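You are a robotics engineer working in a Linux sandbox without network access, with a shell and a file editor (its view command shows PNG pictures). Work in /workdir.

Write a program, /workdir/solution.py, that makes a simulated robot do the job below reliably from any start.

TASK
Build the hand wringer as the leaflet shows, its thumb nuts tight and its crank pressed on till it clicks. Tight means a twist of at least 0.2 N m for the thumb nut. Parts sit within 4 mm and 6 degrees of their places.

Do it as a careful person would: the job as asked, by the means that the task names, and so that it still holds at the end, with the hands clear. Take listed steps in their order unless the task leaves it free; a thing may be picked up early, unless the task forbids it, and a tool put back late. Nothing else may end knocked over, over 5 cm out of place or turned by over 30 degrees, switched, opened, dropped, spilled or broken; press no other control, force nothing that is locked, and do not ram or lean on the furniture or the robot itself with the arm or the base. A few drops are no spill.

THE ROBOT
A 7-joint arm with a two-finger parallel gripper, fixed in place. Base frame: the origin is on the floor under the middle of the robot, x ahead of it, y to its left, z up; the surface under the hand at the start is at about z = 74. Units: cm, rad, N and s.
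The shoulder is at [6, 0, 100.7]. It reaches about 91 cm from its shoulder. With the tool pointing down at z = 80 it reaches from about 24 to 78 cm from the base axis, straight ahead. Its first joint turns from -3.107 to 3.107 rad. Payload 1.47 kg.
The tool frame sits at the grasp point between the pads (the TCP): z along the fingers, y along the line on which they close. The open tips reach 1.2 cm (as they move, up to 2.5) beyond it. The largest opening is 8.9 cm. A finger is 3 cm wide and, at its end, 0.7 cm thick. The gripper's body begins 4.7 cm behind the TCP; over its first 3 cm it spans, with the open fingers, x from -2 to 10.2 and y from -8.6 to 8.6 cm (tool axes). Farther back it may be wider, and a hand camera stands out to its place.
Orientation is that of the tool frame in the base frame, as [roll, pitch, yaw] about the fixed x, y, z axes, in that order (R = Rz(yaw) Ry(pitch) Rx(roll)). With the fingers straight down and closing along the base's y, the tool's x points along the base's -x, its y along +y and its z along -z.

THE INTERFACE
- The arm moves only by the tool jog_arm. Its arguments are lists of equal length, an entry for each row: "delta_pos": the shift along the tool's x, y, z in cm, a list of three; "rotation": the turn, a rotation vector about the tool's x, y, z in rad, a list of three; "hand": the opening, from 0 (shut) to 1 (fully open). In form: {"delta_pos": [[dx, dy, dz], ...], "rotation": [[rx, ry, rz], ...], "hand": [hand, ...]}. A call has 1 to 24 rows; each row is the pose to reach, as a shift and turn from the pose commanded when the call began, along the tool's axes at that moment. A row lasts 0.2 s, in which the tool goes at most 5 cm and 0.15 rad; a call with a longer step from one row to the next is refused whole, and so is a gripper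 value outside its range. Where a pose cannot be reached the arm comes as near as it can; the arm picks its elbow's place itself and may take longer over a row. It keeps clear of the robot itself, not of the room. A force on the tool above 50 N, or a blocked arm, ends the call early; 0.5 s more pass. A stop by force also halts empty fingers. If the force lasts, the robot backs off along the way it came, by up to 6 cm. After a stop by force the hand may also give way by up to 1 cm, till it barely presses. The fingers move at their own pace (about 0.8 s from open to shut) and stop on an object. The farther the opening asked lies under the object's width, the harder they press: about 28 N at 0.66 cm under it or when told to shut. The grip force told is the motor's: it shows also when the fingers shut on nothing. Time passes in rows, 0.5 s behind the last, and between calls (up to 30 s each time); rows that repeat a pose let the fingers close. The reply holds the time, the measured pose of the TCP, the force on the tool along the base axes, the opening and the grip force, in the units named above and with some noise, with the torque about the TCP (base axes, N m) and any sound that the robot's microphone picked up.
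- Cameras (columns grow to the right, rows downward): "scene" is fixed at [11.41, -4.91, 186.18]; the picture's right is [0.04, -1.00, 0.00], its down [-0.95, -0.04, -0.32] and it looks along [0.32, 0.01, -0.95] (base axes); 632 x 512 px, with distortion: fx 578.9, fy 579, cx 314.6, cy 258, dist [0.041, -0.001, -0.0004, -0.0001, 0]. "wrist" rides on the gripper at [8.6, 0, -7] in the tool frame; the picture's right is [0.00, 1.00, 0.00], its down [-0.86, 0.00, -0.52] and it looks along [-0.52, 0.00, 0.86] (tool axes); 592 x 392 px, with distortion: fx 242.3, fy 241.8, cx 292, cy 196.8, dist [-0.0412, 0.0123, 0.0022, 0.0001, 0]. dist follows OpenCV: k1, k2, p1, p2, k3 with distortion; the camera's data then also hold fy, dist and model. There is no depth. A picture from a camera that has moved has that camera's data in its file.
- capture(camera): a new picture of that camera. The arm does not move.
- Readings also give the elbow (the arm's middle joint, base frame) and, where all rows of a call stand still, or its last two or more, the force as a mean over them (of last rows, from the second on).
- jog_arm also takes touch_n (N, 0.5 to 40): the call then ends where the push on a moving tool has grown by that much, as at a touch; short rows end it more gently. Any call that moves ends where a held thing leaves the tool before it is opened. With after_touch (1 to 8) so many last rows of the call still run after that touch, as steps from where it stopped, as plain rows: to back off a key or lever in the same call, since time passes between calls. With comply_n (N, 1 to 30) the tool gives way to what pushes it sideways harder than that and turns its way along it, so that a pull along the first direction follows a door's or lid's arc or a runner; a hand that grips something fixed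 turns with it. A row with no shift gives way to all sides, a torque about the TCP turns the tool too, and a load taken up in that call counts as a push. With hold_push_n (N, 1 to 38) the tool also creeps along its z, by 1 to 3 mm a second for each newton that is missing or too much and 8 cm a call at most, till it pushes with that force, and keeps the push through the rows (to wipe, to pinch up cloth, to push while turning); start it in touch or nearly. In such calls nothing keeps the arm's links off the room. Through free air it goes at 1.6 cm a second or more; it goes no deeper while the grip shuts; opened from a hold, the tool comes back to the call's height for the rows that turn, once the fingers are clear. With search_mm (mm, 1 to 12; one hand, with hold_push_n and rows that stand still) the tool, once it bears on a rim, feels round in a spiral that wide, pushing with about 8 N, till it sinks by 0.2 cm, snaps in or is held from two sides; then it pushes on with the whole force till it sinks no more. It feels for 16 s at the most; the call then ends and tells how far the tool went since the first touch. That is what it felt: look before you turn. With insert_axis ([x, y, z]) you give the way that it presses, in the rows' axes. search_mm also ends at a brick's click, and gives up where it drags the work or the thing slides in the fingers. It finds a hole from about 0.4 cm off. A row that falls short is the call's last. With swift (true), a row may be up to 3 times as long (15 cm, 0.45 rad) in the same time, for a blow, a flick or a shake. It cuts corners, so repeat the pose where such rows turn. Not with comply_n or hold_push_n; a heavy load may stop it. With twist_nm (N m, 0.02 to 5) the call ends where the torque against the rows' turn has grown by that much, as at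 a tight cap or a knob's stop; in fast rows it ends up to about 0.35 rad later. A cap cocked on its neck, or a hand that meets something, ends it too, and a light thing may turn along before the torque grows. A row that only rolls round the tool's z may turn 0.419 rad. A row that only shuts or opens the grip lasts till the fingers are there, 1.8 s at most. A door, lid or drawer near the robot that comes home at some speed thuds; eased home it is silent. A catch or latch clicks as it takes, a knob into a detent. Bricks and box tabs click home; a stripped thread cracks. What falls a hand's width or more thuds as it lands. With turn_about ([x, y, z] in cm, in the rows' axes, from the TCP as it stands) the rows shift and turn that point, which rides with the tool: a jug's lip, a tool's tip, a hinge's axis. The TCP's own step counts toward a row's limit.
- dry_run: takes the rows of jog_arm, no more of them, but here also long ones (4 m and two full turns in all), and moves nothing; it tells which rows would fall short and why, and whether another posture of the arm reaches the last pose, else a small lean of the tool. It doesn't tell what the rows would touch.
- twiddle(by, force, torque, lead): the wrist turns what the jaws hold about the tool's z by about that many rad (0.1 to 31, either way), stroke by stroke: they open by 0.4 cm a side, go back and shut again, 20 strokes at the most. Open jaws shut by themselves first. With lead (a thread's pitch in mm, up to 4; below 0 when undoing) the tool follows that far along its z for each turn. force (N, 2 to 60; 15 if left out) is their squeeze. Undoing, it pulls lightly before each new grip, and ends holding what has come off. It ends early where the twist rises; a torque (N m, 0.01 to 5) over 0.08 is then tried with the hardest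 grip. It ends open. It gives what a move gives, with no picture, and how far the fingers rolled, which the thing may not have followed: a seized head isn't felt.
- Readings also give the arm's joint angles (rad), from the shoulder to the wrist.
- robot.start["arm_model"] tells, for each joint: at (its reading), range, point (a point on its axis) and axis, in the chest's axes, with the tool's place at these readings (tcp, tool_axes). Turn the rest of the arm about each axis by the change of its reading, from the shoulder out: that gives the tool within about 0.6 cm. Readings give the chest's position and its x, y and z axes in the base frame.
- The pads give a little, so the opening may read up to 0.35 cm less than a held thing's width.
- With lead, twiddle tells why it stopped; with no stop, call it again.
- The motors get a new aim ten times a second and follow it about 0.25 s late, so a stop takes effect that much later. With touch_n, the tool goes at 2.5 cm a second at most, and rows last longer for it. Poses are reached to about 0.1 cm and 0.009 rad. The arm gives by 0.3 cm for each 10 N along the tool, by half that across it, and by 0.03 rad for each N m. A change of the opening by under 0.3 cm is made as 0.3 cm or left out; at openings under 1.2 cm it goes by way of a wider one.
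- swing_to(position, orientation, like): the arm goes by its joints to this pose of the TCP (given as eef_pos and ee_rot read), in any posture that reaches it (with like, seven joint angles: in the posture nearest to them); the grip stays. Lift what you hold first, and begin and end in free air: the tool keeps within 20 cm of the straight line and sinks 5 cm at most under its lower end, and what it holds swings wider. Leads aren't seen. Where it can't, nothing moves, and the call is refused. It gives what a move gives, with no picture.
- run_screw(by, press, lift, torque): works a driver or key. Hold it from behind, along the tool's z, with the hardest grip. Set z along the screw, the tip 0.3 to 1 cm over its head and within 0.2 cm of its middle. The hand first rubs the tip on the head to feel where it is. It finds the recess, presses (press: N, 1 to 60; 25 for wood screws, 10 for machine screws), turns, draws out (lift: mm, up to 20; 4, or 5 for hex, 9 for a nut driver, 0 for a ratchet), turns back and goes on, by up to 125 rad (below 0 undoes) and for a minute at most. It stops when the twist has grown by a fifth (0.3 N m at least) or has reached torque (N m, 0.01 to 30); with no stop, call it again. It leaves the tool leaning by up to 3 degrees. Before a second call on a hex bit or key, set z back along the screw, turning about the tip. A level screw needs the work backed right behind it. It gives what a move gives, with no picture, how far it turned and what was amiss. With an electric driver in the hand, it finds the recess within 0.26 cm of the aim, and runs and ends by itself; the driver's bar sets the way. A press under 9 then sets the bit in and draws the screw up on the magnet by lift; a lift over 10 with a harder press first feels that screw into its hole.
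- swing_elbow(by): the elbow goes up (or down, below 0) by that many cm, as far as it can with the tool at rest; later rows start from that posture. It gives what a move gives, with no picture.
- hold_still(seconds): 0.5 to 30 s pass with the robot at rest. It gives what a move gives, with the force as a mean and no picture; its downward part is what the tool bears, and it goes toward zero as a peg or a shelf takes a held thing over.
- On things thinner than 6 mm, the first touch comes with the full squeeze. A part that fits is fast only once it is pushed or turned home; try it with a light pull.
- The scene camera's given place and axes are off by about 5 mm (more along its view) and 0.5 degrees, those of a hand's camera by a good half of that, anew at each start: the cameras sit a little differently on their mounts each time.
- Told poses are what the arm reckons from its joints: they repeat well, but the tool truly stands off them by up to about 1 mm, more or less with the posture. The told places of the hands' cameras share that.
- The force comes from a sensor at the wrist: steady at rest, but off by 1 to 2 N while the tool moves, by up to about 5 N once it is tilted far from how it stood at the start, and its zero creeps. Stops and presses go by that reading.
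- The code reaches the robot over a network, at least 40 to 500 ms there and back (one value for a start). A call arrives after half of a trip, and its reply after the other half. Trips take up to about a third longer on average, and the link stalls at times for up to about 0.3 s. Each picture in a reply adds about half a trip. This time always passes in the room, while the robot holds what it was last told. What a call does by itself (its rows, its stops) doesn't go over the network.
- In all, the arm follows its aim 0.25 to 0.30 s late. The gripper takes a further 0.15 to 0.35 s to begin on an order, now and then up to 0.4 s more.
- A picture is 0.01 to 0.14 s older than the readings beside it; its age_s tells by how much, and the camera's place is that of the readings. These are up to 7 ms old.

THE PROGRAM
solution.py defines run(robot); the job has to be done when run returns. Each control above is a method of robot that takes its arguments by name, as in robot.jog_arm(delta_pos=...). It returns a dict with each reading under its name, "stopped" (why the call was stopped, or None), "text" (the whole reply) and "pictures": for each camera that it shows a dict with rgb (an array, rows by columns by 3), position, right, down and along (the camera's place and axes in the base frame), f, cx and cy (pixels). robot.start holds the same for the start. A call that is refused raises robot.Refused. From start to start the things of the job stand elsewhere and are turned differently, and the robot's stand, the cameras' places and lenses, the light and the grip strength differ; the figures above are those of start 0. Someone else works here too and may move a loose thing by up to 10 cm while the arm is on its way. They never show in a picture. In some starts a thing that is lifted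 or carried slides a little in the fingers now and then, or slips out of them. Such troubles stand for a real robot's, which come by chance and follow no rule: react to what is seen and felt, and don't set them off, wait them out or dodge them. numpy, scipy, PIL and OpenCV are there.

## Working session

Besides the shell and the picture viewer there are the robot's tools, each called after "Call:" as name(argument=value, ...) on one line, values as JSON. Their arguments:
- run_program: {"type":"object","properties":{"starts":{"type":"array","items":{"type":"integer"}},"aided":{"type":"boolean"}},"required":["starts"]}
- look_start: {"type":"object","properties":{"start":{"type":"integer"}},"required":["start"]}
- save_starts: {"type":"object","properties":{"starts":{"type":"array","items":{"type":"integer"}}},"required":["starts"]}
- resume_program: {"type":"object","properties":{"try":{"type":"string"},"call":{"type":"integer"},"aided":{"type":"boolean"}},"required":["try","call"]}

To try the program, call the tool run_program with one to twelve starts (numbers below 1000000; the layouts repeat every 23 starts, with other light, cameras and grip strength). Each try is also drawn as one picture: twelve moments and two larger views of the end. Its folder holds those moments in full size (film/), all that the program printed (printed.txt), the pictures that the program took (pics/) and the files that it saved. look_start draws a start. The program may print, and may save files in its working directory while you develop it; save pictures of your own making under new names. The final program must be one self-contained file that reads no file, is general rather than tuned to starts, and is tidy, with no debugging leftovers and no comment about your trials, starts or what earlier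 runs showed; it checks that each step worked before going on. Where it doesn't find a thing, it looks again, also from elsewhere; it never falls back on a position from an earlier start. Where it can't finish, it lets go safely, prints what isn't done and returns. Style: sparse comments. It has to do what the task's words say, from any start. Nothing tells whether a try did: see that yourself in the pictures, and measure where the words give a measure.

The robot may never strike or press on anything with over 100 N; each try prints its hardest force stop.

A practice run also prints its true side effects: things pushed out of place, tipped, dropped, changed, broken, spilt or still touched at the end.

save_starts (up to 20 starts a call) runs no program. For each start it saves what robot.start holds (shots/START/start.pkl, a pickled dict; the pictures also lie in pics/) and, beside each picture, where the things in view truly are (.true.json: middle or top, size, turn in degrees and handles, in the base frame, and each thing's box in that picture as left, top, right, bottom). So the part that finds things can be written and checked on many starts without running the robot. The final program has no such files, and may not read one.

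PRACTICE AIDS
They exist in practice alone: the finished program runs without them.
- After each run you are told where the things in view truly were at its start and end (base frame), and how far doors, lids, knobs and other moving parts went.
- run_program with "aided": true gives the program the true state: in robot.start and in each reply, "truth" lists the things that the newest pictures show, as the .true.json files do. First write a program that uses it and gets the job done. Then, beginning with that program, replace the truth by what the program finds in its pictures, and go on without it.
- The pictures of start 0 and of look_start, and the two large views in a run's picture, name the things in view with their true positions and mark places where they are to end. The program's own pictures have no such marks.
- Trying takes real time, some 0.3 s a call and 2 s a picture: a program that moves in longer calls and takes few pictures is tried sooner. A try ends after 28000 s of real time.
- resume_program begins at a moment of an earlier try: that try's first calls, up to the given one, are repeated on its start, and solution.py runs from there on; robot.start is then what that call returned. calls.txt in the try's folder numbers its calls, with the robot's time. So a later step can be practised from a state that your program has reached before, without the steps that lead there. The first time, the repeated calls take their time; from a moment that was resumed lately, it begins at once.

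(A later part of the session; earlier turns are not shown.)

```bash
cd /workdir && cat src/h_world.py src/j_sight.py
```

```text
def tip(opening):
    """How far the fingertips reach beyond the TCP."""
    return math.sqrt(5.47 ** 2 - (opening / 2 - 0.9) ** 2) - 2.96


@functools.lru_cache(maxsize=None)
def hand_balls(opening):
    """The gripper as balls [x, y, z, radius] in the tool's axes."""
    w, t, balls = opening / 2, tip(opening), []

    def grid(xs, ys, zs, radius):
        balls.extend((x, side * y, z, radius) for x in xs for y in ys for z in zs for side in (-1, 1))

    def link(a, b, radius):
        for f in (0.25, 0.5, 0.75, 1.0):
            grid((-0.6, 0.6), [a[0] + f * (b[0] - a[0])], [a[1] + f * (b[1] - a[1])], radius)

    grid(np.linspace(-1.5, 1.5, 7), (w, w + 0.7), [t], 0.0)
    grid(np.linspace(-1.15, 1.15, 5), [w + 0.35], t - np.linspace(0.35, 3.55, 6), 0.35)
    grid((-0.35, 0.35), [w + 1.0], t - np.linspace(1.35, 3.9, 4), 0.5)
    knuckle, bulge = (w + 1.0, t - 4.5), (min(w + 4.2, 7.8), t - 7.2)
    grid((-0.65, 0.65), [knuckle[0]], [knuckle[1]], 0.65)
    link(knuckle, (2.0, -7.4), 0.7)
    link(knuckle, bulge, 0.8)
    link(bulge, (3.5, -9.0), 0.8)
    grid((-1.2, -0.05, 1.1, 2.2), np.linspace(0.5, 4.3, 5), [-5.5], 0.8)
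    grid((-0.9, 0.5, 1.9), np.linspace(0.7, 4.0, 3), [-7.0], 1.1)
    grid((-1.7, 1.7), (1.0, 3.1), (-10.0, -12.5, -15.0), 2.1)
    grid([-4.1], [0.9], (-9.4, -10.6), 1.3)
    for x, z in ((-2.8, -6.6), (-3.9, -7.6), (-5.0, -8.6)):
        grid([x], (0.55, 1.6), [z], 0.7)
    grid([9.3], [0.6], [-7.9], 1.9)
    link((0.5, -12.0), (0.5, -22.0), 4.2)
    balls.extend((x, 0.0, z, 1.5) for x, z in ((5.0, -11.5), (7.3, -10.0)))
    return np.array(balls)


class World:
    """What stands on the table, as last seen."""

    def __init__(self):
        self.things, self.dropped = [], False

    def of(self, kind):
        return [t for t in self.things if t.kind is kind]

    def loose(self):
        return [t for t in self.things if t.kind in PARTS and t.seat is None]

    def fitted(self, kind):
        return [t for t in self.of(kind) if t.seat is not None]

    def levels(self, kind, xy):
        """The heights at which a kind may lie, each with the cells where it may."""
        boards = [t for t in self.things if t.kind in BOARDS]
        if kind not in PARTS:
            return [(TABLE, True)]
        slack = min(2.0, 0.4 * kind.radius)
        on_bed = [(TABLE + BED_TOP, bed.beyond(xy) < 0) for bed in self.of(BED) if self.dropped]
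        if len(boards) < len(BOARDS):
            return [(TABLE, True), (TABLE + BOARD, True)] + on_bed
        out = np.min([b.beyond(xy) for b in boards], axis=0)
        return [(TABLE, out > -slack), (TABLE + BOARD, out < slack)] + on_bed

    @staticmethod
    def propped(thing, others):
        """Whether a tilted thing stands on something and leans on something."""
        X = apply(thing.T, thing.kind.skin)
        low = X[:, 2].min()
        X = X[X[:, 2] > low + 0.35]
        return low > TABLE - 0.25 and any(o.distance(X).min() < 0.2 for o in others)

    def settle(self, thing, views, others, close):
        """Fits a guess to the pictures: level first, then free to tilt if that suits clearly better."""
        kind, (x, y, _, _, _, spin) = thing.kind, np.eye(6)
        upright = kind.axis is not None and abs(thing.T[2, kind.axis]) > 0.9
        for half, n in [(1.6, 13), (0.5, 9)] if kind.radius > 8 else [(0.45, 9)]:
            spans = [(x, half, n), (y, half, n)] + [(spin, min(0.25, half / kind.radius), n)] * (not upright)
            leap(thing, views, others, lattice(*spans), 5 + 8 * half + 6 * close, 0.5 + half)
        refine(thing, views, others, firmness(1.0, 1e-4 if kind is BED else 0.002, 0.05, 0.2), (2, 1.5, 1.5))
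        if not judge(thing, views, others):
            return False
        if close and kind in PARTS and thing.score > 0.15 and not (kind is SPRING and upright):
            free = Thing(kind, thing.T)
            refine(free, views, others, firmness(1.0, 0.3, 0.5, 0.2), (7, 6, 5, 4, 3, 3, 2, 2, 1.5))
            if self.propped(free, others) and judge(free, views, others) and free.score > thing.score + 0.05:
                thing.T, thing.score, thing.evidence = free.T, free.score, free.evidence
        return True

    def try_leaning(self, thing, views):
        """Tips a thing each way, and keeps the lean that suits the pictures much better."""
        kind, R, others = thing.kind, thing.T[:3, :3], [t for t in self.things if t is not thing]
        low = apply(thing.T, kind.hull)[:, 2].min()
        levels = [level for level in (TABLE, TABLE + BOARD, TABLE + BED_TOP) if low - 1.5 < level < low + 0.5]
        axes, best = [axis for axis in R.T if abs(axis[2]) < 0.5], thing
        judge(thing, views, others)
        for axis, angle, level in itertools.product(axes, (0.12, -0.12, 0.28, -0.28), levels):
            guess = Thing(kind, kind.resting(turn(axis * angle) @ R, thing.middle, level))
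            refine(guess, views, others, firmness(1.0, 0.3, 0.5, 0.2), (7, 5, 4, 3, 2, 1.5))
            if judge(guess, views, others) and guess.score > max(best.score, thing.score + 0.12):
                best = guess
        thing.T, thing.score = best.T, best.score

    def guess(self, views, kinds, centre, radius, close, firm):
        """The likeliest things of these kinds within `radius` of `centre`, sought patch by patch."""
        margin, eyes = max(k.radius for k in kinds), np.array([v.eye for v in views])
        cell = 0.5 if margin > 8 else 0.2 if close else 0.25
        span = 150 if kinds == [LEAFLET] else eyes[:, 2].max() - TABLE + 5
        lo = np.maximum(centre - radius, eyes.min(0) - span)[:2]
        hi = np.minimum(centre + radius, eyes.max(0) + span)[:2]
        borders = [np.linspace(a, b, int(max(0.0, b - a) / (200 * cell)) + 2) for a, b in zip(lo, hi)]
        found = collections.defaultdict(list)
        for patch in itertools.product(*(zip(b, b[1:]) for b in borders)):
            a, b = np.transpose(patch)
            scan = Scan(views, a - margin, np.maximum(a, b) + margin, cell)
            area = (np.linalg.norm(scan.xy - centre[:2], axis=2) < radius) & (np.linalg.norm(scan.xy, axis=2) > 20)
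            area &= ((scan.xy >= a) & (scan.xy < b)).all(2)
            for kind in kinds if area.any() else ():
                for level, cells in self.levels(kind, scan.xy):
                    found[kind] += scan.guesses(kind, level, area & cells, kind.count + 2)
        for kind in kinds:
            guesses = (Thing(kind, T) for _, T in sorted(found[kind], key=lambda g: -g[0]))
            guesses = (g for g in guesses if not any(g.clashes(t) for t in firm if t.kind not in BOARDS)
                       and (kind is not LEAFLET or g.T[:2, 0] @ unit(g.middle[:2]) > 0.7))
            yield from itertools.islice(guesses, 4 + (3 if close else 5) * kind.count)

    def detect(self, views, kinds, centre, radius, close=False):
        """Looks afresh for things of these kinds within `radius` of `centre`."""
        def fit(thing):
            return self.settle(thing, views, firm + [o for o in old if not o.clashes(thing)], close)

        old = [t for t in self.things if t.kind in kinds and t.seat is None
               and np.linalg.norm((t.middle - centre)[:2]) < radius]
        firm = [t for t in self.things if t not in old]
        again = [Thing(t.kind, t.T) for t in old]
        in_view = [fit(t) for t in again]
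        found = list(itertools.compress(again, in_view))
        found += filter(fit, list(self.guess(views, kinds, centre, radius, close, firm)))
        found += filter(fit, [Thing(t.kind, t.T @ t.kind.lookalike) for t in found
                              if t.score > 0.25 and t.kind.lookalike is not None])
        self.things = firm + [t for t, seen in zip(old, in_view) if not seen]
        for thing in sorted(found, key=lambda t: -t.evidence * (1.1 if t.T[2, 2] > 0.9 else 1)):
            spare = len(self.of(thing.kind)) - thing.kind.count
            if close:
                needed = 0.45 if spare >= 0 and not any(thing.clashes(t) for t in old) else 0.3
            else:
                needed = 0.25 if spare < (2 if thing.kind.count > 2 else 0) else 1.0
            if thing.score > needed and not any(thing.clashes(t) for t in self.things
                                                if (t.kind in BOARDS) == (thing.kind in BOARDS)):
                self.things.append(thing)

    def clearance(self, balls, skip=(), enough=5.0):
        X = balls[:, :3]
        best = min(enough, (X[:, 2] - balls[:, 3]).min() - TABLE)
        lo, hi = (X - balls[:, 3:]).min(0), (X + balls[:, 3:]).max(0)
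        for thing in self.things:
            kind = thing.kind
            if thing not in skip and np.maximum(lo - thing.middle, thing.middle - hi).max() < kind.radius + enough:
                local, radii = apply(inv(thing.T), X), balls[:, 3] + kind.berth
                gap = np.maximum(np.abs(local - kind.middle) - np.ptp(kind.hull, axis=0) / 2, 0)
                near = np.linalg.norm(gap, axis=1) - radii < max(best, 0.01)
                if near.any():
                    best = min(best, (kind.distance(local[near]) - radii[near]).min())
        return best

    def headroom(self, balls):
        """The gap over anything that may have been pushed into the way unseen."""
        floor = TABLE + 4
        for bed in self.of(BED):
            floor = np.where(bed.beyond(balls[:, :2]) - balls[:, 3] < 7, TABLE + ROD_TOP - 1, floor)
        return (balls[:, 2] - balls[:, 3] - floor).min()

    def move_bed(self, T):
        bed = self.of(BED)[0]
        bed.T = T
        for thing in self.things:
            if thing.seat is not None:
                thing.T = T @ thing.seat


def placed(T, balls):
    return np.c_[apply(T, balls[:, :3]), balls[:, 3]]


def specks(points):
    return np.c_[points, np.zeros(len(points))]


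def eye_pose(target, yaw, tilt, distance):
    """The tool pose that shows `target` from `distance`, the camera facing `yaw` and tilted up by `tilt`."""
    R = downward(yaw, tilt - CAMERA_TILT)
    ray = flat(yaw) * math.sin(tilt - 0.1) - UP * math.cos(tilt - 0.1)
    return pose(np.asarray(target) - distance * ray - R @ CAMERA, R)


def fits(T, seat):
    return all(np.less(apart(T, seat), (0.33, 0.1)))


class Sight:
    """Takes pictures with the hand's camera and keeps the world up to date."""

    def __init__(self, robot, arm, world):
        self.robot, self.arm, self.world = robot, arm, world
        self.mount, self.tone, self.searches = np.eye(4), None, 0
        self.recent, self.likenesses, self.grasp = [], [], None
        self.shift = np.array(robot.start["pictures"]["wrist"]["position"]) - apply(arm.T, CAMERA)
        scene = robot.start["pictures"]["scene"]
        eye, along = np.array(scene["position"]), np.array(scene["along"])
        self.centre = eye + along * (TABLE - eye[2]) / along[2]

    def snap(self):
        view = View(self.robot.capture(camera="wrist")["pictures"]["wrist"], self.mount, self.shift)
        view.hide_hand(self.arm.width)
        if self.tone is not None:
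            view.colours = colour_maps(view.rgb, self.tone)
        if self.arm.load:
            self.arm.load.T = view.tool @ inv(self.arm.grasp)
        return view

    def outward(self, point):
        return heading(point - self.arm.kin.shoulder)

    def visit(self, poses, most=99):
        """Pictures from those of the poses that the arm can get to."""
        views = []
        for T in poses:
            if len(views) < most and self.arm.can_stand(T) and self.arm.get_to(T):
                views.append(self.snap())
        return views

    def sweep(self, radius, height, degrees):
        angles = self.outward(self.centre) + np.radians(degrees)
        if wrap(self.outward(self.arm.T[:3, 3]) - angles.mean()) > 0:
            angles = angles[::-1]
        foot = np.r_[self.arm.kin.shoulder[:2], TABLE]
        return self.visit(eye_pose(foot + flat(a) * radius, a + math.pi, 0.0, height) for a in angles)

    def survey(self):
        """Calibrates the hand's camera and finds everything on the table."""
        world = self.world
        self.arm.grip(OPEN)
        views = self.sweep(53, 40, (-48, -24, 0, 24, 48))
        if len(views) < 3:
            raise Trouble("the table cannot be looked over")
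        hand_view = copy.copy(views[0])
        hand_view.rgb = np.sort([v.rgb for v in views], axis=0)[-2]
        hand_view.free = np.ones_like(hand_view.free)
        place_camera(hand_view)
        calibrate(hand_view, [], [], [], (3, 2, 1.5))
        self.tone = table_tone(views)
        for view in views:
            view.hide_hand(OPEN)
            view.colours = colour_maps(view.rgb, self.tone)
        world.detect(views, [BED] + BOARDS, self.centre, 70)
        while not world.of(BED):
            self.search([BED] + BOARDS)
        self.centre[:2] = np.mean([t.middle[:2] for t in world.things], axis=0)
        self.find_leaflet(views)
        bed = world.of(BED)[0]
        facing = self.outward(bed.middle) + math.pi
        near = self.visit(eye_pose(bed.T[:3, 3] + 6 * UP, facing + a, 0.35, 31) for a in (-1.9, 0, 1.9))
        calibrate(hand_view, [bed], views + near, world.things, (4, 3, 2, 2, 1.5, 1.5))
        for kinds in (PARTS[:4], PARTS[4:]):
            world.detect(views, kinds, self.centre, 70)

    def find_leaflet(self, views):
        """Finds the leaflet behind the work, from high above or else with the scene camera."""
        behind = self.centre + 30 * flat(self.outward(self.centre))
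        self.world.detect(views + self.sweep(68, 54, (-10, 10)), [LEAFLET], behind, 25)
        if not self.world.of(LEAFLET):
            view = View(self.robot.capture(camera="scene")["pictures"]["scene"], np.eye(4), 0)
            view.colours = colour_maps(view.rgb, table_tone([view]))
            self.world.detect([view], [LEAFLET], behind, 40)

    def search(self, kinds):
        """Looks over the whole table again, from other places each time."""
        self.searches += 1
        if self.searches > 8:
            raise Trouble(f"the {kinds[0].name} is nowhere to be seen")
        radius, height = ((45, 33), (62, 33), (53, 40), (38, 35))[(self.searches - 1) % 4]
        views = self.sweep(radius, height, np.arange(-60, 61, 20) + (7, -7, 0)[self.searches % 3])
        if views:
            self.world.detect(views, kinds, self.centre, 85)

    def viewpoints(self, thing, distance):
        """Tool poses round a thing, those first from which most of it shows."""
        X = apply(thing.T, thing.kind.marrow[:40])
        others = [t for t in self.world.things if t is not thing and t is not self.arm.load]
        options = []
        for rank, (turned, tilt) in enumerate(((0.7, 0.45), (-0.7, 0.45), (1.3, 0.35), (-1.3, 0.35), (0.0, 0.35),
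                                               (0.0, 0.0), (0.9, -0.15), (-0.9, -0.15), (0.0, -0.3), (0.0, -0.55))):
            T = eye_pose(thing.middle, self.outward(thing.middle) + math.pi + turned, tilt, distance)
            hidden = np.any([t.entry(X, apply(T, CAMERA) - X) < 1 for t in others], axis=0).mean()
            options.append((0.05 * rank + hidden, T))
        return [T for _, T in sorted(options, key=lambda option: option[0])]

    def close_views(self, thing):
        distance = 21 + 0.6 * max(0.0, thing.kind.radius - 5)
        self.recent = self.visit(self.viewpoints(thing, distance) + self.viewpoints(thing, distance + 9), 2)
        return self.recent

    def look(self, thing):
        """Looks closely at a loose thing and its neighbours; gives it as it lies now, or None."""
        world, kind = self.world, thing.kind
        views = self.close_views(thing)
        near = {t.kind for t in world.loose() if t.distance(thing.middle[None])[0] < 10 + kind.radius}
        for group, radius in ((PARTS[:4], 13), (PARTS[4:], 8 + 0.5 * kind.radius)):
            kinds = [k for k in group if k in near or k is kind or len(world.of(k)) < k.count]
            if kinds and views:
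                world.detect(views, kinds, thing.middle, radius, close=True)
        if thing in world.things:
            world.things.remove(thing)
        thing = self.nearest(kind, thing.middle, 4.0)
        if thing and views and kind.radius < 8:
            world.try_leaning(thing, views)
        return thing

    def nearest(self, kind, point, within):
        found = [(np.linalg.norm((t.middle - point)[:2]), t) for t in self.world.loose() if t.kind is kind]
        return min((f for f in found if f[0] < within), key=lambda f: f[0], default=(0, None))[1]

    def look_around(self, kind, point):
        """Looks for a part that has gone from near `point`."""
        foot = np.r_[point[:2], TABLE]
        options = ((0.8, 0.3), (-0.8, 0.3), (0.0, 0.0), (0.0, -0.35), (0.8, -0.2), (-0.8, -0.2))
        views = self.visit((eye_pose(foot, self.outward(foot) + math.pi + a, tilt, 34) for a, tilt in options), 3)
        if views:
            self.world.detect(views, [kind], foot, 22)

    def refit(self, thing, views, firm, higher=0.0):
        """A copy of the thing, fitted to the pictures and scored; None if too little of it is in view."""
        others = [t for t in self.world.things if t is not thing]
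        guess = Thing(thing.kind, moved(thing.T, higher * UP))
        refine(guess, views, others, firm, (4, 3, 2, 1.5, 1.5))
        return guess if judge(guess, views, others) else None

    def confirm(self, thing):
        """Fits a part to one more picture; False if it is not where it was seen."""
        view, firm = self.snap(), firmness(0.1, 0.01, spin=0.03)
        now = self.refit(thing, [view], firm)
        if now and now.score < 0.2:
            return False
        thing.T = (self.refit(thing, self.recent + [view], firm) or thing).T
        return True

    def check_seat(self, thing):
        """A part that was just let go, as the pictures show it; None if it is not to be seen there."""
        for look in (lambda: [self.snap()], lambda: self.close_views(thing)):
            views, seen = look(), None
            self.track_bed(views)
            for higher in (0.0, 0.6, 1.2):
                guess = self.refit(thing, views, firmness(0.15, 0.05, 0.25), higher)
                if guess and guess.score > (seen.score + 0.05 if seen else 0.2):
                    seen = guess
                if seen and fits(seen.T, thing.T):
                    return seen
        return seen

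    def memorise(self):
        """Fits the gripped part to a picture and learns the edges that it shows."""
        view, load = self.snap(), self.arm.load
        refine(load, [view], [], slackness(view.tool, 0.06, 0.06, 0.02), (3, 2, 1.5))
        self.grasp = self.arm.grasp = inv(load.T) @ view.tool
        self.likenesses = [(kind, share / (edges_met(view, Thing(kind, load.T)) + 3))
                           for kind, share in ((likeness(view, load, self.world.things), 0.7), (load.kind, 0.3))]

    def check_load(self, view):
        """Measures how the held part has slid in the fingers; False if that cannot be made out."""
        load, (x, y, z) = self.arm.load, view.tool[:3, :3].T
        load.T = view.tool @ inv(self.grasp)
        pads, angle = apply(view.tool, (0, 0, 1.5)), min(0.4, 1.5 / load.kind.radius)
        pivot = np.r_[np.cross(y, load.middle - pads), y]
        aside, deeper, fall = (np.r_[d, 0, 0, 0] for d in (x, z, unit(y * y[2] - UP)))
        fine = lattice((aside, 0.2, 13), (deeper, 0.2, 13), (pivot, angle / 4, 13))
        guesses = []
        for spans in ((), ((pivot, angle, 41), (fall, 0.15, 5)), ((fall, 1.0, 41), (pivot, angle / 3, 13)),
                      ((aside, 0.4, 11), (deeper, 0.4, 11), (pivot, angle / 2, 15)),
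                      ((aside, 1.0, 17), (deeper, 1.0, 17), (pivot, angle, 13))):
            guess = Thing(self.likenesses[0][0], load.T)
            if spans:
                leap(guess, [view], [], lattice(*spans), 34)
                leap(guess, [view], [], fine, 8, 0.75)
            refine(guess, [view], [], slackness(view.tool, 0.1, 0.2, 0.03), (3, 2, 1.5, 1.5))
            guess.score = sum(weight * edges_met(view, Thing(kind, guess.T)) for kind, weight in self.likenesses)
            slide = np.linalg.norm(apply(guess.T @ inv(load.T), pads) - pads)
            guess.evidence = guess.score - 0.08 * slide - 0.6 * apart(guess.T, load.T)[1] - 0.05 * bool(spans)
            guesses.append(guess)
        best = max(guesses, key=lambda guess: guess.evidence)
        load.score = best.score
        if best.score < 0.33:
            return False
        load.T, self.arm.grasp = best.T, inv(best.T) @ view.tool
        if best is not guesses[0]:
            self.grasp = self.arm.grasp
        return True

    def track_bed(self, views):
        """Fits the bed to new pictures; False if they do not show it where it was."""
        seen = self.refit(self.world.of(BED)[0], views, firmness(0.04, 1e-4, 0.04, 0.002))
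        if not seen or seen.score < 0.25:
            return False
        self.world.move_bed(seen.T)
        return True

    def find_bed(self):
        """Finds the bed again, with what is built on it, looking past the held part."""
        world, here = self.world, self.arm.aim
        if any(self.track_bed(self.visit([moved(here, here[:3, 1] * side + 5 * UP)])) for side in (12, -12)):
            return
        bed = world.of(BED)[0]
        foot = bed.T[:3, 3]
        poses = ((eye_pose(foot, self.outward(foot) + math.pi + a, 0.2, 40), side) for a, side in
                 ((-1.0, 16), (-1.0, -16), (1.0, 16), (1.0, -16), (0.0, 16), (0.0, -16)))
        views = self.visit((T @ pose((0, side, 0)) for T, side in poses), 4)
        built = [t for t in world.things if t.seat is not None]
        rest = [t for t in world.things if t is not bed and t not in built and t is not self.arm.load]
        best = Thing(BED, bed.T)
        for guess in [best] + list(world.guess(views, [BED], foot, 16, False, [])):
            if guess.T[:3, 0] @ bed.T[:3, 0] < 0:
                guess.T = guess.T @ pose(R=rz(math.pi))
            for _ in range(2):
                world.settle(guess, views, rest + [Thing(t.kind, guess.T @ t.seat) for t in built], False)
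            best = max(best, guess, key=lambda t: t.evidence)
        if best.score < 0.25:
            raise Trouble("the bed is not to be seen")
        # These far views are less exact than the close ones before, and count only if the bed has clearly moved.
        if any(np.greater(apart(best.T, bed.T), (0.45, 0.025))):
            world.move_bed(moved(best.T, UP * (bed.T - best.T)[2, 3]))
```

```bash
cd /workdir && cat src/l_job.py
```

```text
ENDS, AXLE = (-ROD_X, ROD_X), 7.1
# The nuts' pitch in mm, their twist in N m, and the angle from a rod's tip down to the bridge.
PITCH, TIGHT, RUN_DOWN = 1.25, 0.28, 36.5
RODS = ((-ROD_X, -ROD_Y), (ROD_X, ROD_Y), (-ROD_X, ROD_Y), (ROD_X, -ROD_Y))
# The leaflet's steps: each part with its seat in the bed's axes.
STEPS = [(kind, pose(place)) for kind, places in (
    (PAN, [(0, 0, BED_TOP)]),
    (PEDESTAL, [(x, 0, BED_TOP) for x in ENDS]),
    (DRIVE, [(0, 0, AXLE)]),
    (WOOD, [(x, 0, AXLE) for x in ENDS]),
    (IDLE, [(0, 0, 11.2)]),
    (PRESSURE, [(x, 0, 11.2) for x in ENDS]),
    (SPRING, [(x, y, 13.0) for x, y in RODS]),
    (BRIDGE, [(0, 0, 15.4)]),
    (NUT, [(x, y, 16.2) for x, y in RODS]),
    (CRANK, [(COLLAR, 0, AXLE)])) for place in places]
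NUDGES = 0.12 * np.array([(0, 0), (0, 0), (1, 0), (-1, 0), (0, 1), (0, -1)])


class Job:
    """The leaflet's steps, with their checks and the ways out of mishaps."""

    def __init__(self, robot):
        self.robot, self.world = robot, World()
        self.arm = Arm(robot, self.world)
        self.sight = Sight(robot, self.arm, self.world)
        self.planner = Planner(self.arm, self.world)
        self.todo, self.origin, self.target, self.lost = list(STEPS), None, None, None
        self.drags, self.holds = 0, {}

    @property
    def bed(self):
        return self.world.of(BED)[0]

    def build(self):
        self.sight.survey()
        self.draw_bed()
        self.choose_end()
        while self.todo:
            if self.todo[0][0] is CRANK:
                self.check_nuts()
            self.step(*self.todo[0])
            self.todo.pop(0)

    def draw_bed(self):
        """Slides the bed a little nearer by its near rods, if the upright tool cannot reach over the far ones."""
        arm, bed = self.arm, self.bed
        inward = bed.T[:3, 0] * np.sign((arm.kin.shoulder - bed.middle) @ bed.T[:3, 0])
        R, tips = downward(heading(inward)), apply(bed.T, [(x, y, ROD_TOP) for x, y in RODS])
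        T = pose(tips.mean(0) + ROD_X * inward - 2.5 * UP, R)
        if all(arm.kin.stretch(pose(p + 4.5 * UP, R)) is not None for p in tips) or not arm.get_to(moved(T, 8 * UP)):
            return
        if arm.line(T, step=0.5, touch_n=5):
            arm.grip(0)
            arm.line(moved(T, 4 * inward), step=0.25, rest=2, touch_n=35)
            arm.grip(OPEN)
            self.world.move_bed(moved(bed.T, inward * max(0.0, (arm.T - T)[:3, 3] @ inward - 0.3)))
        arm.line(moved(arm.aim, 8 * UP))
        self.sight.find_bed()

    def choose_end(self):
        """Turns the bed's axes so that the crank comes to the end where there is more room for it."""
        crank = Thing(CRANK, pose(R=CRANK.rests[0]))
        options = []
        for T in (self.bed.T, self.bed.T @ pose(R=rz(math.pi))):
            wringer = World()
            wringer.things = [Thing(BED, T)] + [Thing(kind, T @ seat) for kind, seat in STEPS[:-1]]
            wringer.things += [t for t in self.world.things if t.kind in SCENERY]
            planner, hanging = Planner(self.arm, wringer), Thing(CRANK, T @ STEPS[-1][1])
            goals = planner.seat_goals(*STEPS[-1])
            puts = [(cost, planner.put(crank, grasp, width, goals))
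                    for cost, grasp, width in grasps(crank) if suits(CRANK, grasp)]
            cost = min((cost + put.cost for cost, put in puts if put), default=20.0)
            options.append((cost + 3.0 * (planner.handle_grip(hanging) is None), T))
        self.world.move_bed(min(options, key=lambda option: option[0])[1])

    def step(self, kind, seat):
        """Brings one part to its seat, starting over after a mishap."""
        self.planner.snags, why = [], "it cannot be turned the right way"
        for _ in range(10):
            try:
                self.target = None
                self.recover()
                if self.fetch(kind, seat):
                    return
            except Lost as lost:
                self.lost, why = lost.thing, lost
            except Trouble as trouble:
                self.planner.snags += [] if self.target is None else [self.target]
                why = trouble
        raise Failure(why)

    def recover(self):
        """Empties the hand, and looks for a part that has been lost."""
        arm, lost = self.arm, self.lost
        if arm.load:
            self.lay_aside()
        if lost:
            self.world.things.remove(lost)
            self.lost, self.world.dropped = None, True
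            arm.line(moved(arm.aim, 4 * UP), step=1.0, rest=8)
            arm.grip(OPEN)
            self.sight.look_around(lost.kind, lost.middle)
            if len(self.world.of(lost.kind)) < lost.kind.count:
                self.sight.search([lost.kind])

    def find(self, kind):
        """A loose part of this kind, freshly seen from close by."""
        def merit(thing):
            snags = sum(np.linalg.norm(T[:2, 3] - thing.middle[:2]) < 3 for T in self.planner.snags)
            return thing.score + 0.5 * (self.bed.beyond(thing.middle[:2]) < 0) - 0.3 * snags

        for _ in range(12):
            guess = max((t for t in self.world.loose() if t.kind is kind), key=merit, default=None)
            self.arm.grip(OPEN)
            if guess is None:
                self.sight.search([kind])
                continue
            thing = self.sight.look(guess)
            if thing:
                return thing
            if len(self.world.of(kind)) < kind.count:
                self.sight.look_around(kind, guess.middle)
        raise Trouble(f"the {kind.name} was not found")

    def fetch(self, kind, seat):
        """Takes a part to its seat; False if it, or a neighbour, first had to be set down elsewhere."""
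        planner, thing = self.planner, self.find(kind)
        self.target = thing.T
        drag = kind is PAN and self.drags < 3 and planner.drag(thing)
        if drag:
            self.drag(*drag)
            return False
        plan = planner.plan(thing, planner.seat_goals(kind, seat), fitting=True)
        if plan:
            self.pick(thing, plan[0])
            self.mount(seat, plan[1])
            return True
        gaps = {t: t.distance(apply(thing.T, kind.skin)).min() for t in self.world.loose() if t is not thing}
        options = []
        for mover in [thing] + sorted((t for t in gaps if gaps[t] < 4), key=gaps.get):
            plan = planner.relocation(mover)
            if plan:
                options.append((plan[0].cost + 4 * (mover is not thing and mover.kind.radius > 8), mover, *plan))
                if options[-1][0] < 5:
                    break
        if not options:
            raise Trouble(f"the {kind.name} cannot be gripped")
        _, mover, take, put = min(options, key=lambda option: option[0])
        self.pick(mover, take)
        self.set_down(put)
        planner.snags.append(self.target)
        return False

    def drag(self, T, shift):
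        """Slides the pan from inside, away from what leaves no room for a finger beside it."""
        arm = self.arm
        self.drags += 1
        arm.travel(moved(T, 6 * UP))
        arm.grip(0)
        if arm.line(T, step=0.5, touch_n=4):
            arm.line(moved(T, shift), step=0.3, rest=1, touch_n=6)
            arm.line(moved(arm.aim, -1.2 * unit(shift)))
        arm.line(moved(arm.aim, 6 * UP))

    def pick(self, thing, take):
        arm, name = self.arm, thing.kind.name
        T = self.target = thing.T @ take.grasp
        rise = UP * clear_of(thing, T, take.width)
        arm.grip(take.opening)
        arm.travel(moved(T, rise))
        if not self.sight.confirm(thing):
            raise Trouble(f"the {name} has been moved")
        T = thing.T @ take.grasp
        if arm.line(moved(T, 0.6 * UP), step=1.0, touch_n=5):
            arm.line(T, step=0.2, rest=1, touch_n=5)
        if arm.T[2, 3] < T[2, 3] + 0.25:
            arm.grip(0)
        if arm.opening or abs(arm.width - take.width) > 0.35:
            arm.grip(take.opening)
            arm.line(moved(T, rise), step=1.5)
            raise Trouble(f"the {name} was not gripped")
        off = inv(T) @ arm.T
        arm.load, arm.grasp = thing, take.grasp @ pose(off[:3, 3] * [1, 0, 1], ry(rotvec(off[:3, :3])[1]))
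        self.origin = thing.T
        self.sight.memorise()
        arm.line(moved(arm.aim, rise), step=1.5)

    def set_down(self, put):
        arm = self.arm
        self.target = put.goal @ arm.grasp
        arm.travel(moved(self.target, 4 * UP))
        self.sight.check_load(self.sight.snap())
        T = put.goal @ arm.grasp
        arm.line(moved(T, 4 * UP))
        if arm.line(moved(T, UP), step=0.5, touch_n=4):
            arm.line(moved(T, UP * (put.drop - 0.1)), step=0.15, touch_n=4)
        arm.release(put.opening)
        arm.line(moved(arm.aim, 6 * UP))

    def lay_aside(self):
        """Puts the held part down in the open; a long one goes back where it came from."""
        arm = self.arm
        goals = self.planner.rest_goals(arm.load)
        if arm.load.kind.radius > 8:
            goals.append(Goal(-2.0, self.origin, (0, 0.4), upward(4)))
        put = self.planner.put(arm.load, arm.grasp, arm.width, goals)
        if not put:
            raise Trouble(f"there is no place to put the {arm.load.kind.name} down")
        self.set_down(put)

    def revise(self, seat, bearing):
        """The way to its seat for the part as it is now held; if it can be, with this bearing in the bed's axes."""
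        arm, goals = self.arm, self.planner.seat_goals(self.arm.load.kind, seat)
        same = min(goals, key=lambda goal: apart(goal.pose, self.bed.T @ bearing)[1])
        put = functools.partial(self.planner.put, arm.load, arm.grasp, arm.width)
        return put([same]) or put(goals)

    def line_up(self, seat, put, offset):
        """Measures the held part and the bed from `offset` off the seat; gives the way to put it there."""
        arm, load, searched = self.arm, self.arm.load, False
        put = self.revise(seat, inv(self.bed.T) @ put.goal) or put
        for _ in range(4):
            self.target = put.goal @ arm.grasp
            arm.travel(moved(self.target, self.bed.T[:3, :3] @ offset))
            bearing, view = inv(self.bed.T) @ put.goal, self.sight.snap()
            known = self.sight.check_load(view)
            if not self.sight.track_bed([view]) and not searched:
                self.sight.find_bed()
                searched = True
            put = self.revise(seat, bearing)
            if not known or not put or (load.kind is NUT and not centred(arm.grasp, 0.45)):
                raise Trouble(f"the {load.kind.name} has slid in the fingers")
            far, angle = apart(moved(put.goal @ arm.grasp, self.bed.T[:3, :3] @ offset), arm.T)
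            if far < 0.5 and angle < 0.05:
                return put
        raise Trouble(f"the {load.kind.name} cannot be lined up")

    def mount(self, seat, put):
        """Fits the held part at its seat, aiming a little differently after each miss."""
        arm, thing = self.arm, self.arm.load
        kind, rise = thing.kind, rise_for(thing.kind, seat)
        offset, across = (np.array([STAND_OFF, 0, 0]), [1, 2]) if kind is CRANK else (rise * UP, [0, 1])
        fit = {CRANK: self.press_on, NUT: self.start_thread}.get(kind, self.lower)
        for shift in NUDGES:
            put = self.line_up(seat, put, offset)
            T = moved(put.goal @ arm.grasp, self.bed.T[:3, across] @ shift)
            if fit(T, seat, put.drop) and self.finish(seat, put):
                return
            back = self.bed.T[:3, :3] @ offset
            arm.line(moved(arm.aim, back * (1 - (arm.aim - T)[:3, 3] @ back / (back @ back))), step=1.0)
        raise Trouble(f"the {kind.name} does not go on")

    def finish(self, seat, put):
        """Lets the fitted part go and checks it; if it sits badly, takes it up again and gives False."""
        arm, thing = self.arm, self.arm.load
        kind, self.holds[thing] = thing.kind, Take(0.0, arm.grasp, arm.width, put.opening)
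        arm.release(put.opening)
        thing.seat = seat if kind is CRANK else inv(self.bed.T) @ put.goal
        thing.T = self.bed.T @ thing.seat
        if kind is NUT:
            self.screw_down(thing)
            return True
        arm.line(moved(arm.aim, unit(put.away) * max(6.0, np.linalg.norm(put.away))), step=2.0)
        if kind is CRANK:
            self.hang(thing)
            return True
        seen = self.sight.check_seat(thing)
        if seen and fits(seen.T, thing.T):
            return True
        thing.seat = None
        if not seen:
            raise Lost(thing)
        thing.T = seen.T
        self.pick(thing, self.holds[thing])
        return False

    def lower(self, T, seat, drop):
        """Lowers the held part to `drop` over the tool pose T, following where it is pushed aside."""
        arm, kind, meet = self.arm, self.arm.load.kind, ROD_TOP - seat[2, 3]
        # Blocks that come down on a roller's shaft keep outward, off its shoulder.
        outward = 0.1 * np.sign(seat[0, 3]) * self.bed.T[:3, 0] * (kind in (WOOD, PRESSURE))
        legs, push = [(1.0, 1.0, outward), (-0.3, 0.12, outward)], 6
        if kind in THREADED:
            legs, push = [(meet + 0.4, 0.3, 0), (meet - 0.7, 0.12, 0)] + legs, 9
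        drift = np.zeros(3)
        for tries in range(5):
            if tries:
                self.wiggle(arm.load.middle, 0.3 if kind is BRIDGE else 0.2)
            for height, step, aside in legs:
                goal = moved(T, UP * max(height, drop or height) + aside + drift)
                if (arm.aim - goal)[2, 3] > 0.05 and not arm.line(goal, step=step, rest=1, touch_n=push):
                    break
            left, push = (arm.T - T)[2, 3], 6
            drift += (arm.T - arm.aim)[:3, 3] * [1, 1, 0]
            if left < drop + (0.15 if kind is BRIDGE and tries < 3 else 0.35) or np.linalg.norm(drift) > 0.5:
                break
        # A part that is well onto its rods may be left to fall the last bit.
        return left < drop + 0.35 or (kind in THREADED and left < min(drop + 0.9, meet - 1.6))

    def wiggle(self, centre, depth):
        """Lets a part that has caught on an edge sink by `depth` while it is moved to and fro in all directions."""
        arm, middle, poses = self.arm, pose(centre), []
        for i in range(46):
            shift = 0.25 * math.sin(0.7 * i) * flat(0.27 * i) + UP * (0.05 - (depth + 0.05) * i / 45)
            poses.append(middle @ pose(shift, rz(0.008 * math.sin(0.42 * i))) @ inv(middle) @ arm.T)
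        arm.rows(poses)

    def start_thread(self, T, seat, _):
        """Sets the held nut on its rod's tip and gives it a quarter turn; False if it does not get there."""
        arm, meet = self.arm, ROD_TOP - seat[2, 3]
        axis = pose((T @ inv(arm.grasp))[:3, 3])
        if not arm.line(moved(T, UP * (meet + 0.4)), rest=2, touch_n=5):
            return False
        if arm.line(moved(T, UP * (meet - 0.6)), step=0.06, touch_n=3):
            return False
        arm.rows([axis @ pose(-UP * 0.1 * PITCH * a / (2 * math.pi), rz(-a)) @ inv(axis) @ arm.aim
                  for a in np.arange(0.1, 1.55, 0.1)])
        arm.line(moved(arm.aim, -0.2 * UP), step=0.05, touch_n=3)
        return True

    def screw_down(self, nut):
        """Runs a started nut down to its seat, till it is both felt to be tight and seen to be down."""
        arm, turned = self.arm, 0.0
        for tries in range(4):
            if tries and not self.reach_nut(nut, turned):
                self.let_be(nut)
                continue
            tight, turned = self.tighten(nut, turned)
            early = tight and turned < 0.7 * RUN_DOWN and tries < 2
            if early:
                arm.twiddle(-3, torque=3 * TIGHT, lead=-PITCH)
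                turned -= abs(arm.reply["fingers rolled"])
            self.let_be(nut)
            seen = self.sight.check_seat(nut)
            if early:
                self.settle_bridge()
            elif tight and (not seen or (seen.T - nut.T)[2, 3] < 0.5):
                return
            elif not seen:
                raise Lost(nut)
        raise Failure("a thumb nut does not come tight")

    def over(self, nut, turned):
        """The upright tool pose for turning a nut that has been run down by this angle."""
        left = max(0.0, RUN_DOWN - turned) * 0.1 * PITCH / (2 * math.pi)
        facing = heading(-(nut.T @ self.holds[nut].grasp)[:3, 0])
        return pose(nut.T[:3, 3] + UP * (left + 0.7 + tip(2.6)), downward(facing))

    def reach_nut(self, nut, turned):
        """Brings the open fingers round a nut that is on its rod; False if they do not get there."""
        self.arm.grip(self.holds[nut].opening)
        if not any(self.arm.get_to(moved(self.over(nut, turned), rise * UP)) for rise in (3.0, 1.3)):
            return False
        self.sight.track_bed([self.sight.snap()])
        return self.arm.line(self.over(nut, turned), step=0.4, touch_n=5)

    def let_be(self, thing):
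        """Opens the fingers from a fitted part and lifts them clear."""
        self.arm.grip(self.holds[thing].opening)
        self.arm.line(moved(self.arm.aim, 6 * UP), step=2.0)

    def tighten(self, nut, turned):
        """Turns on the nut between the fingers; gives whether the twist rose to TIGHT, and the angle reached."""
        arm = self.arm
        arm.line(self.over(nut, turned))
        for _ in range(4):
            arm.twiddle(31, torque=TIGHT, lead=PITCH)
            turned += arm.reply["fingers rolled"]
            if "rose to the torque" in arm.stopped or "on nothing" in arm.stopped:
                break
            arm.line(moved(arm.aim, UP * (self.over(nut, turned) - arm.aim)[2, 3]), rest=1, touch_n=5)
        return "rose to the torque" in arm.stopped, turned

    def settle_bridge(self):
        """Takes the bridge by its rib and works it down, in case it has caught on a rod's shoulder."""
        arm, bridge = self.arm, self.world.fitted(BRIDGE)[0]
        T = moved(bridge.T @ self.holds[bridge].grasp, 0.3 * UP)
        arm.grip(self.holds[bridge].opening)
        if arm.get_to(moved(T, 6 * UP)) and arm.line(T, step=0.5, touch_n=5):
            arm.grip(0)
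            for _ in range(2):
                self.wiggle(bridge.middle, 0.3)
        self.let_be(bridge)

    def check_nuts(self):
        """Tries all the nuts once more, since each may have been eased by the next."""
        for nut in sorted(self.world.fitted(NUT), key=lambda nut: nut.seat[0, 3]):
            if not (self.reach_nut(nut, RUN_DOWN) and self.tighten(nut, RUN_DOWN)[0]):
                print("A thumb nut was not found tight when it was tried again.")
            self.let_be(nut)

    def press_on(self, T, *_):
        """Pushes the held crank onto the stub, feeling for it if need be; True at the click."""
        arm, out = self.arm, self.bed.T[:3, 0]
        arm.line(moved(T, 1.6 * out), rest=2)
        idle = arm.force @ out
        arm.line(T, step=0.08, touch_n=3)
        if not arm.clicked and (arm.T - T)[:3, 3] @ out > 0.4:
            arm.rows([arm.aim] * 3, hold_push_n=14, search_mm=5, insert_axis=(-out @ arm.aim[:3, :3]).tolist())
        while not arm.clicked and arm.force @ out - idle < 20 and (arm.aim - T)[:3, 3] @ out > -1.8:
            if not arm.line(moved(arm.aim, -0.2 * out), rest=3):
                break
        clicked = arm.clicked
        arm.line(moved(arm.T, 0.03 * out))
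        return clicked

    def hang(self, crank):
        """Closes the fingers on the crank's handle, which shows that it is on and makes it hang straight."""
        arm, T = self.arm, self.planner.handle_grip(crank)
        arm.grip(7.3)
        if T is None or not arm.get_to(moved(T, 8 * UP)):
            return
        if arm.line(T, step=0.5, touch_n=4):
            arm.grip(0)
        felt = arm.width > 1.0
        arm.grip(max(3.5, arm.opening))
        arm.line(moved(T, 8 * UP), step=1.0)
        if not felt:
            raise Lost(crank)

    def leave(self):
        """Lets go of whatever is still held and lifts the hand clear."""
        arm = self.arm
        with contextlib.suppress(Trouble):
            if arm.load:
                self.lay_aside()
        with contextlib.suppress(Trouble):
            if arm.load:
                arm.line(moved(arm.aim, UP * (TABLE - arm.aim[2, 3])), step=0.5, touch_n=4)
        arm.release(max(arm.opening, arm.width + 1.4 * (arm.opening == 0)))
        G, _ = arm.gate(arm.aim, TABLE + ROD_TOP + 12)
        arm.line(moved(arm.aim, 8 * UP) if G is None else G)


def run(robot):
    job = Job(robot)
    try:
        job.build()
    except (Trouble, Failure, robot.Refused) as why:
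        print(f"Not done ({why}): " + ", ".join(kind.name for kind, _ in job.todo))
    job.leave()
```

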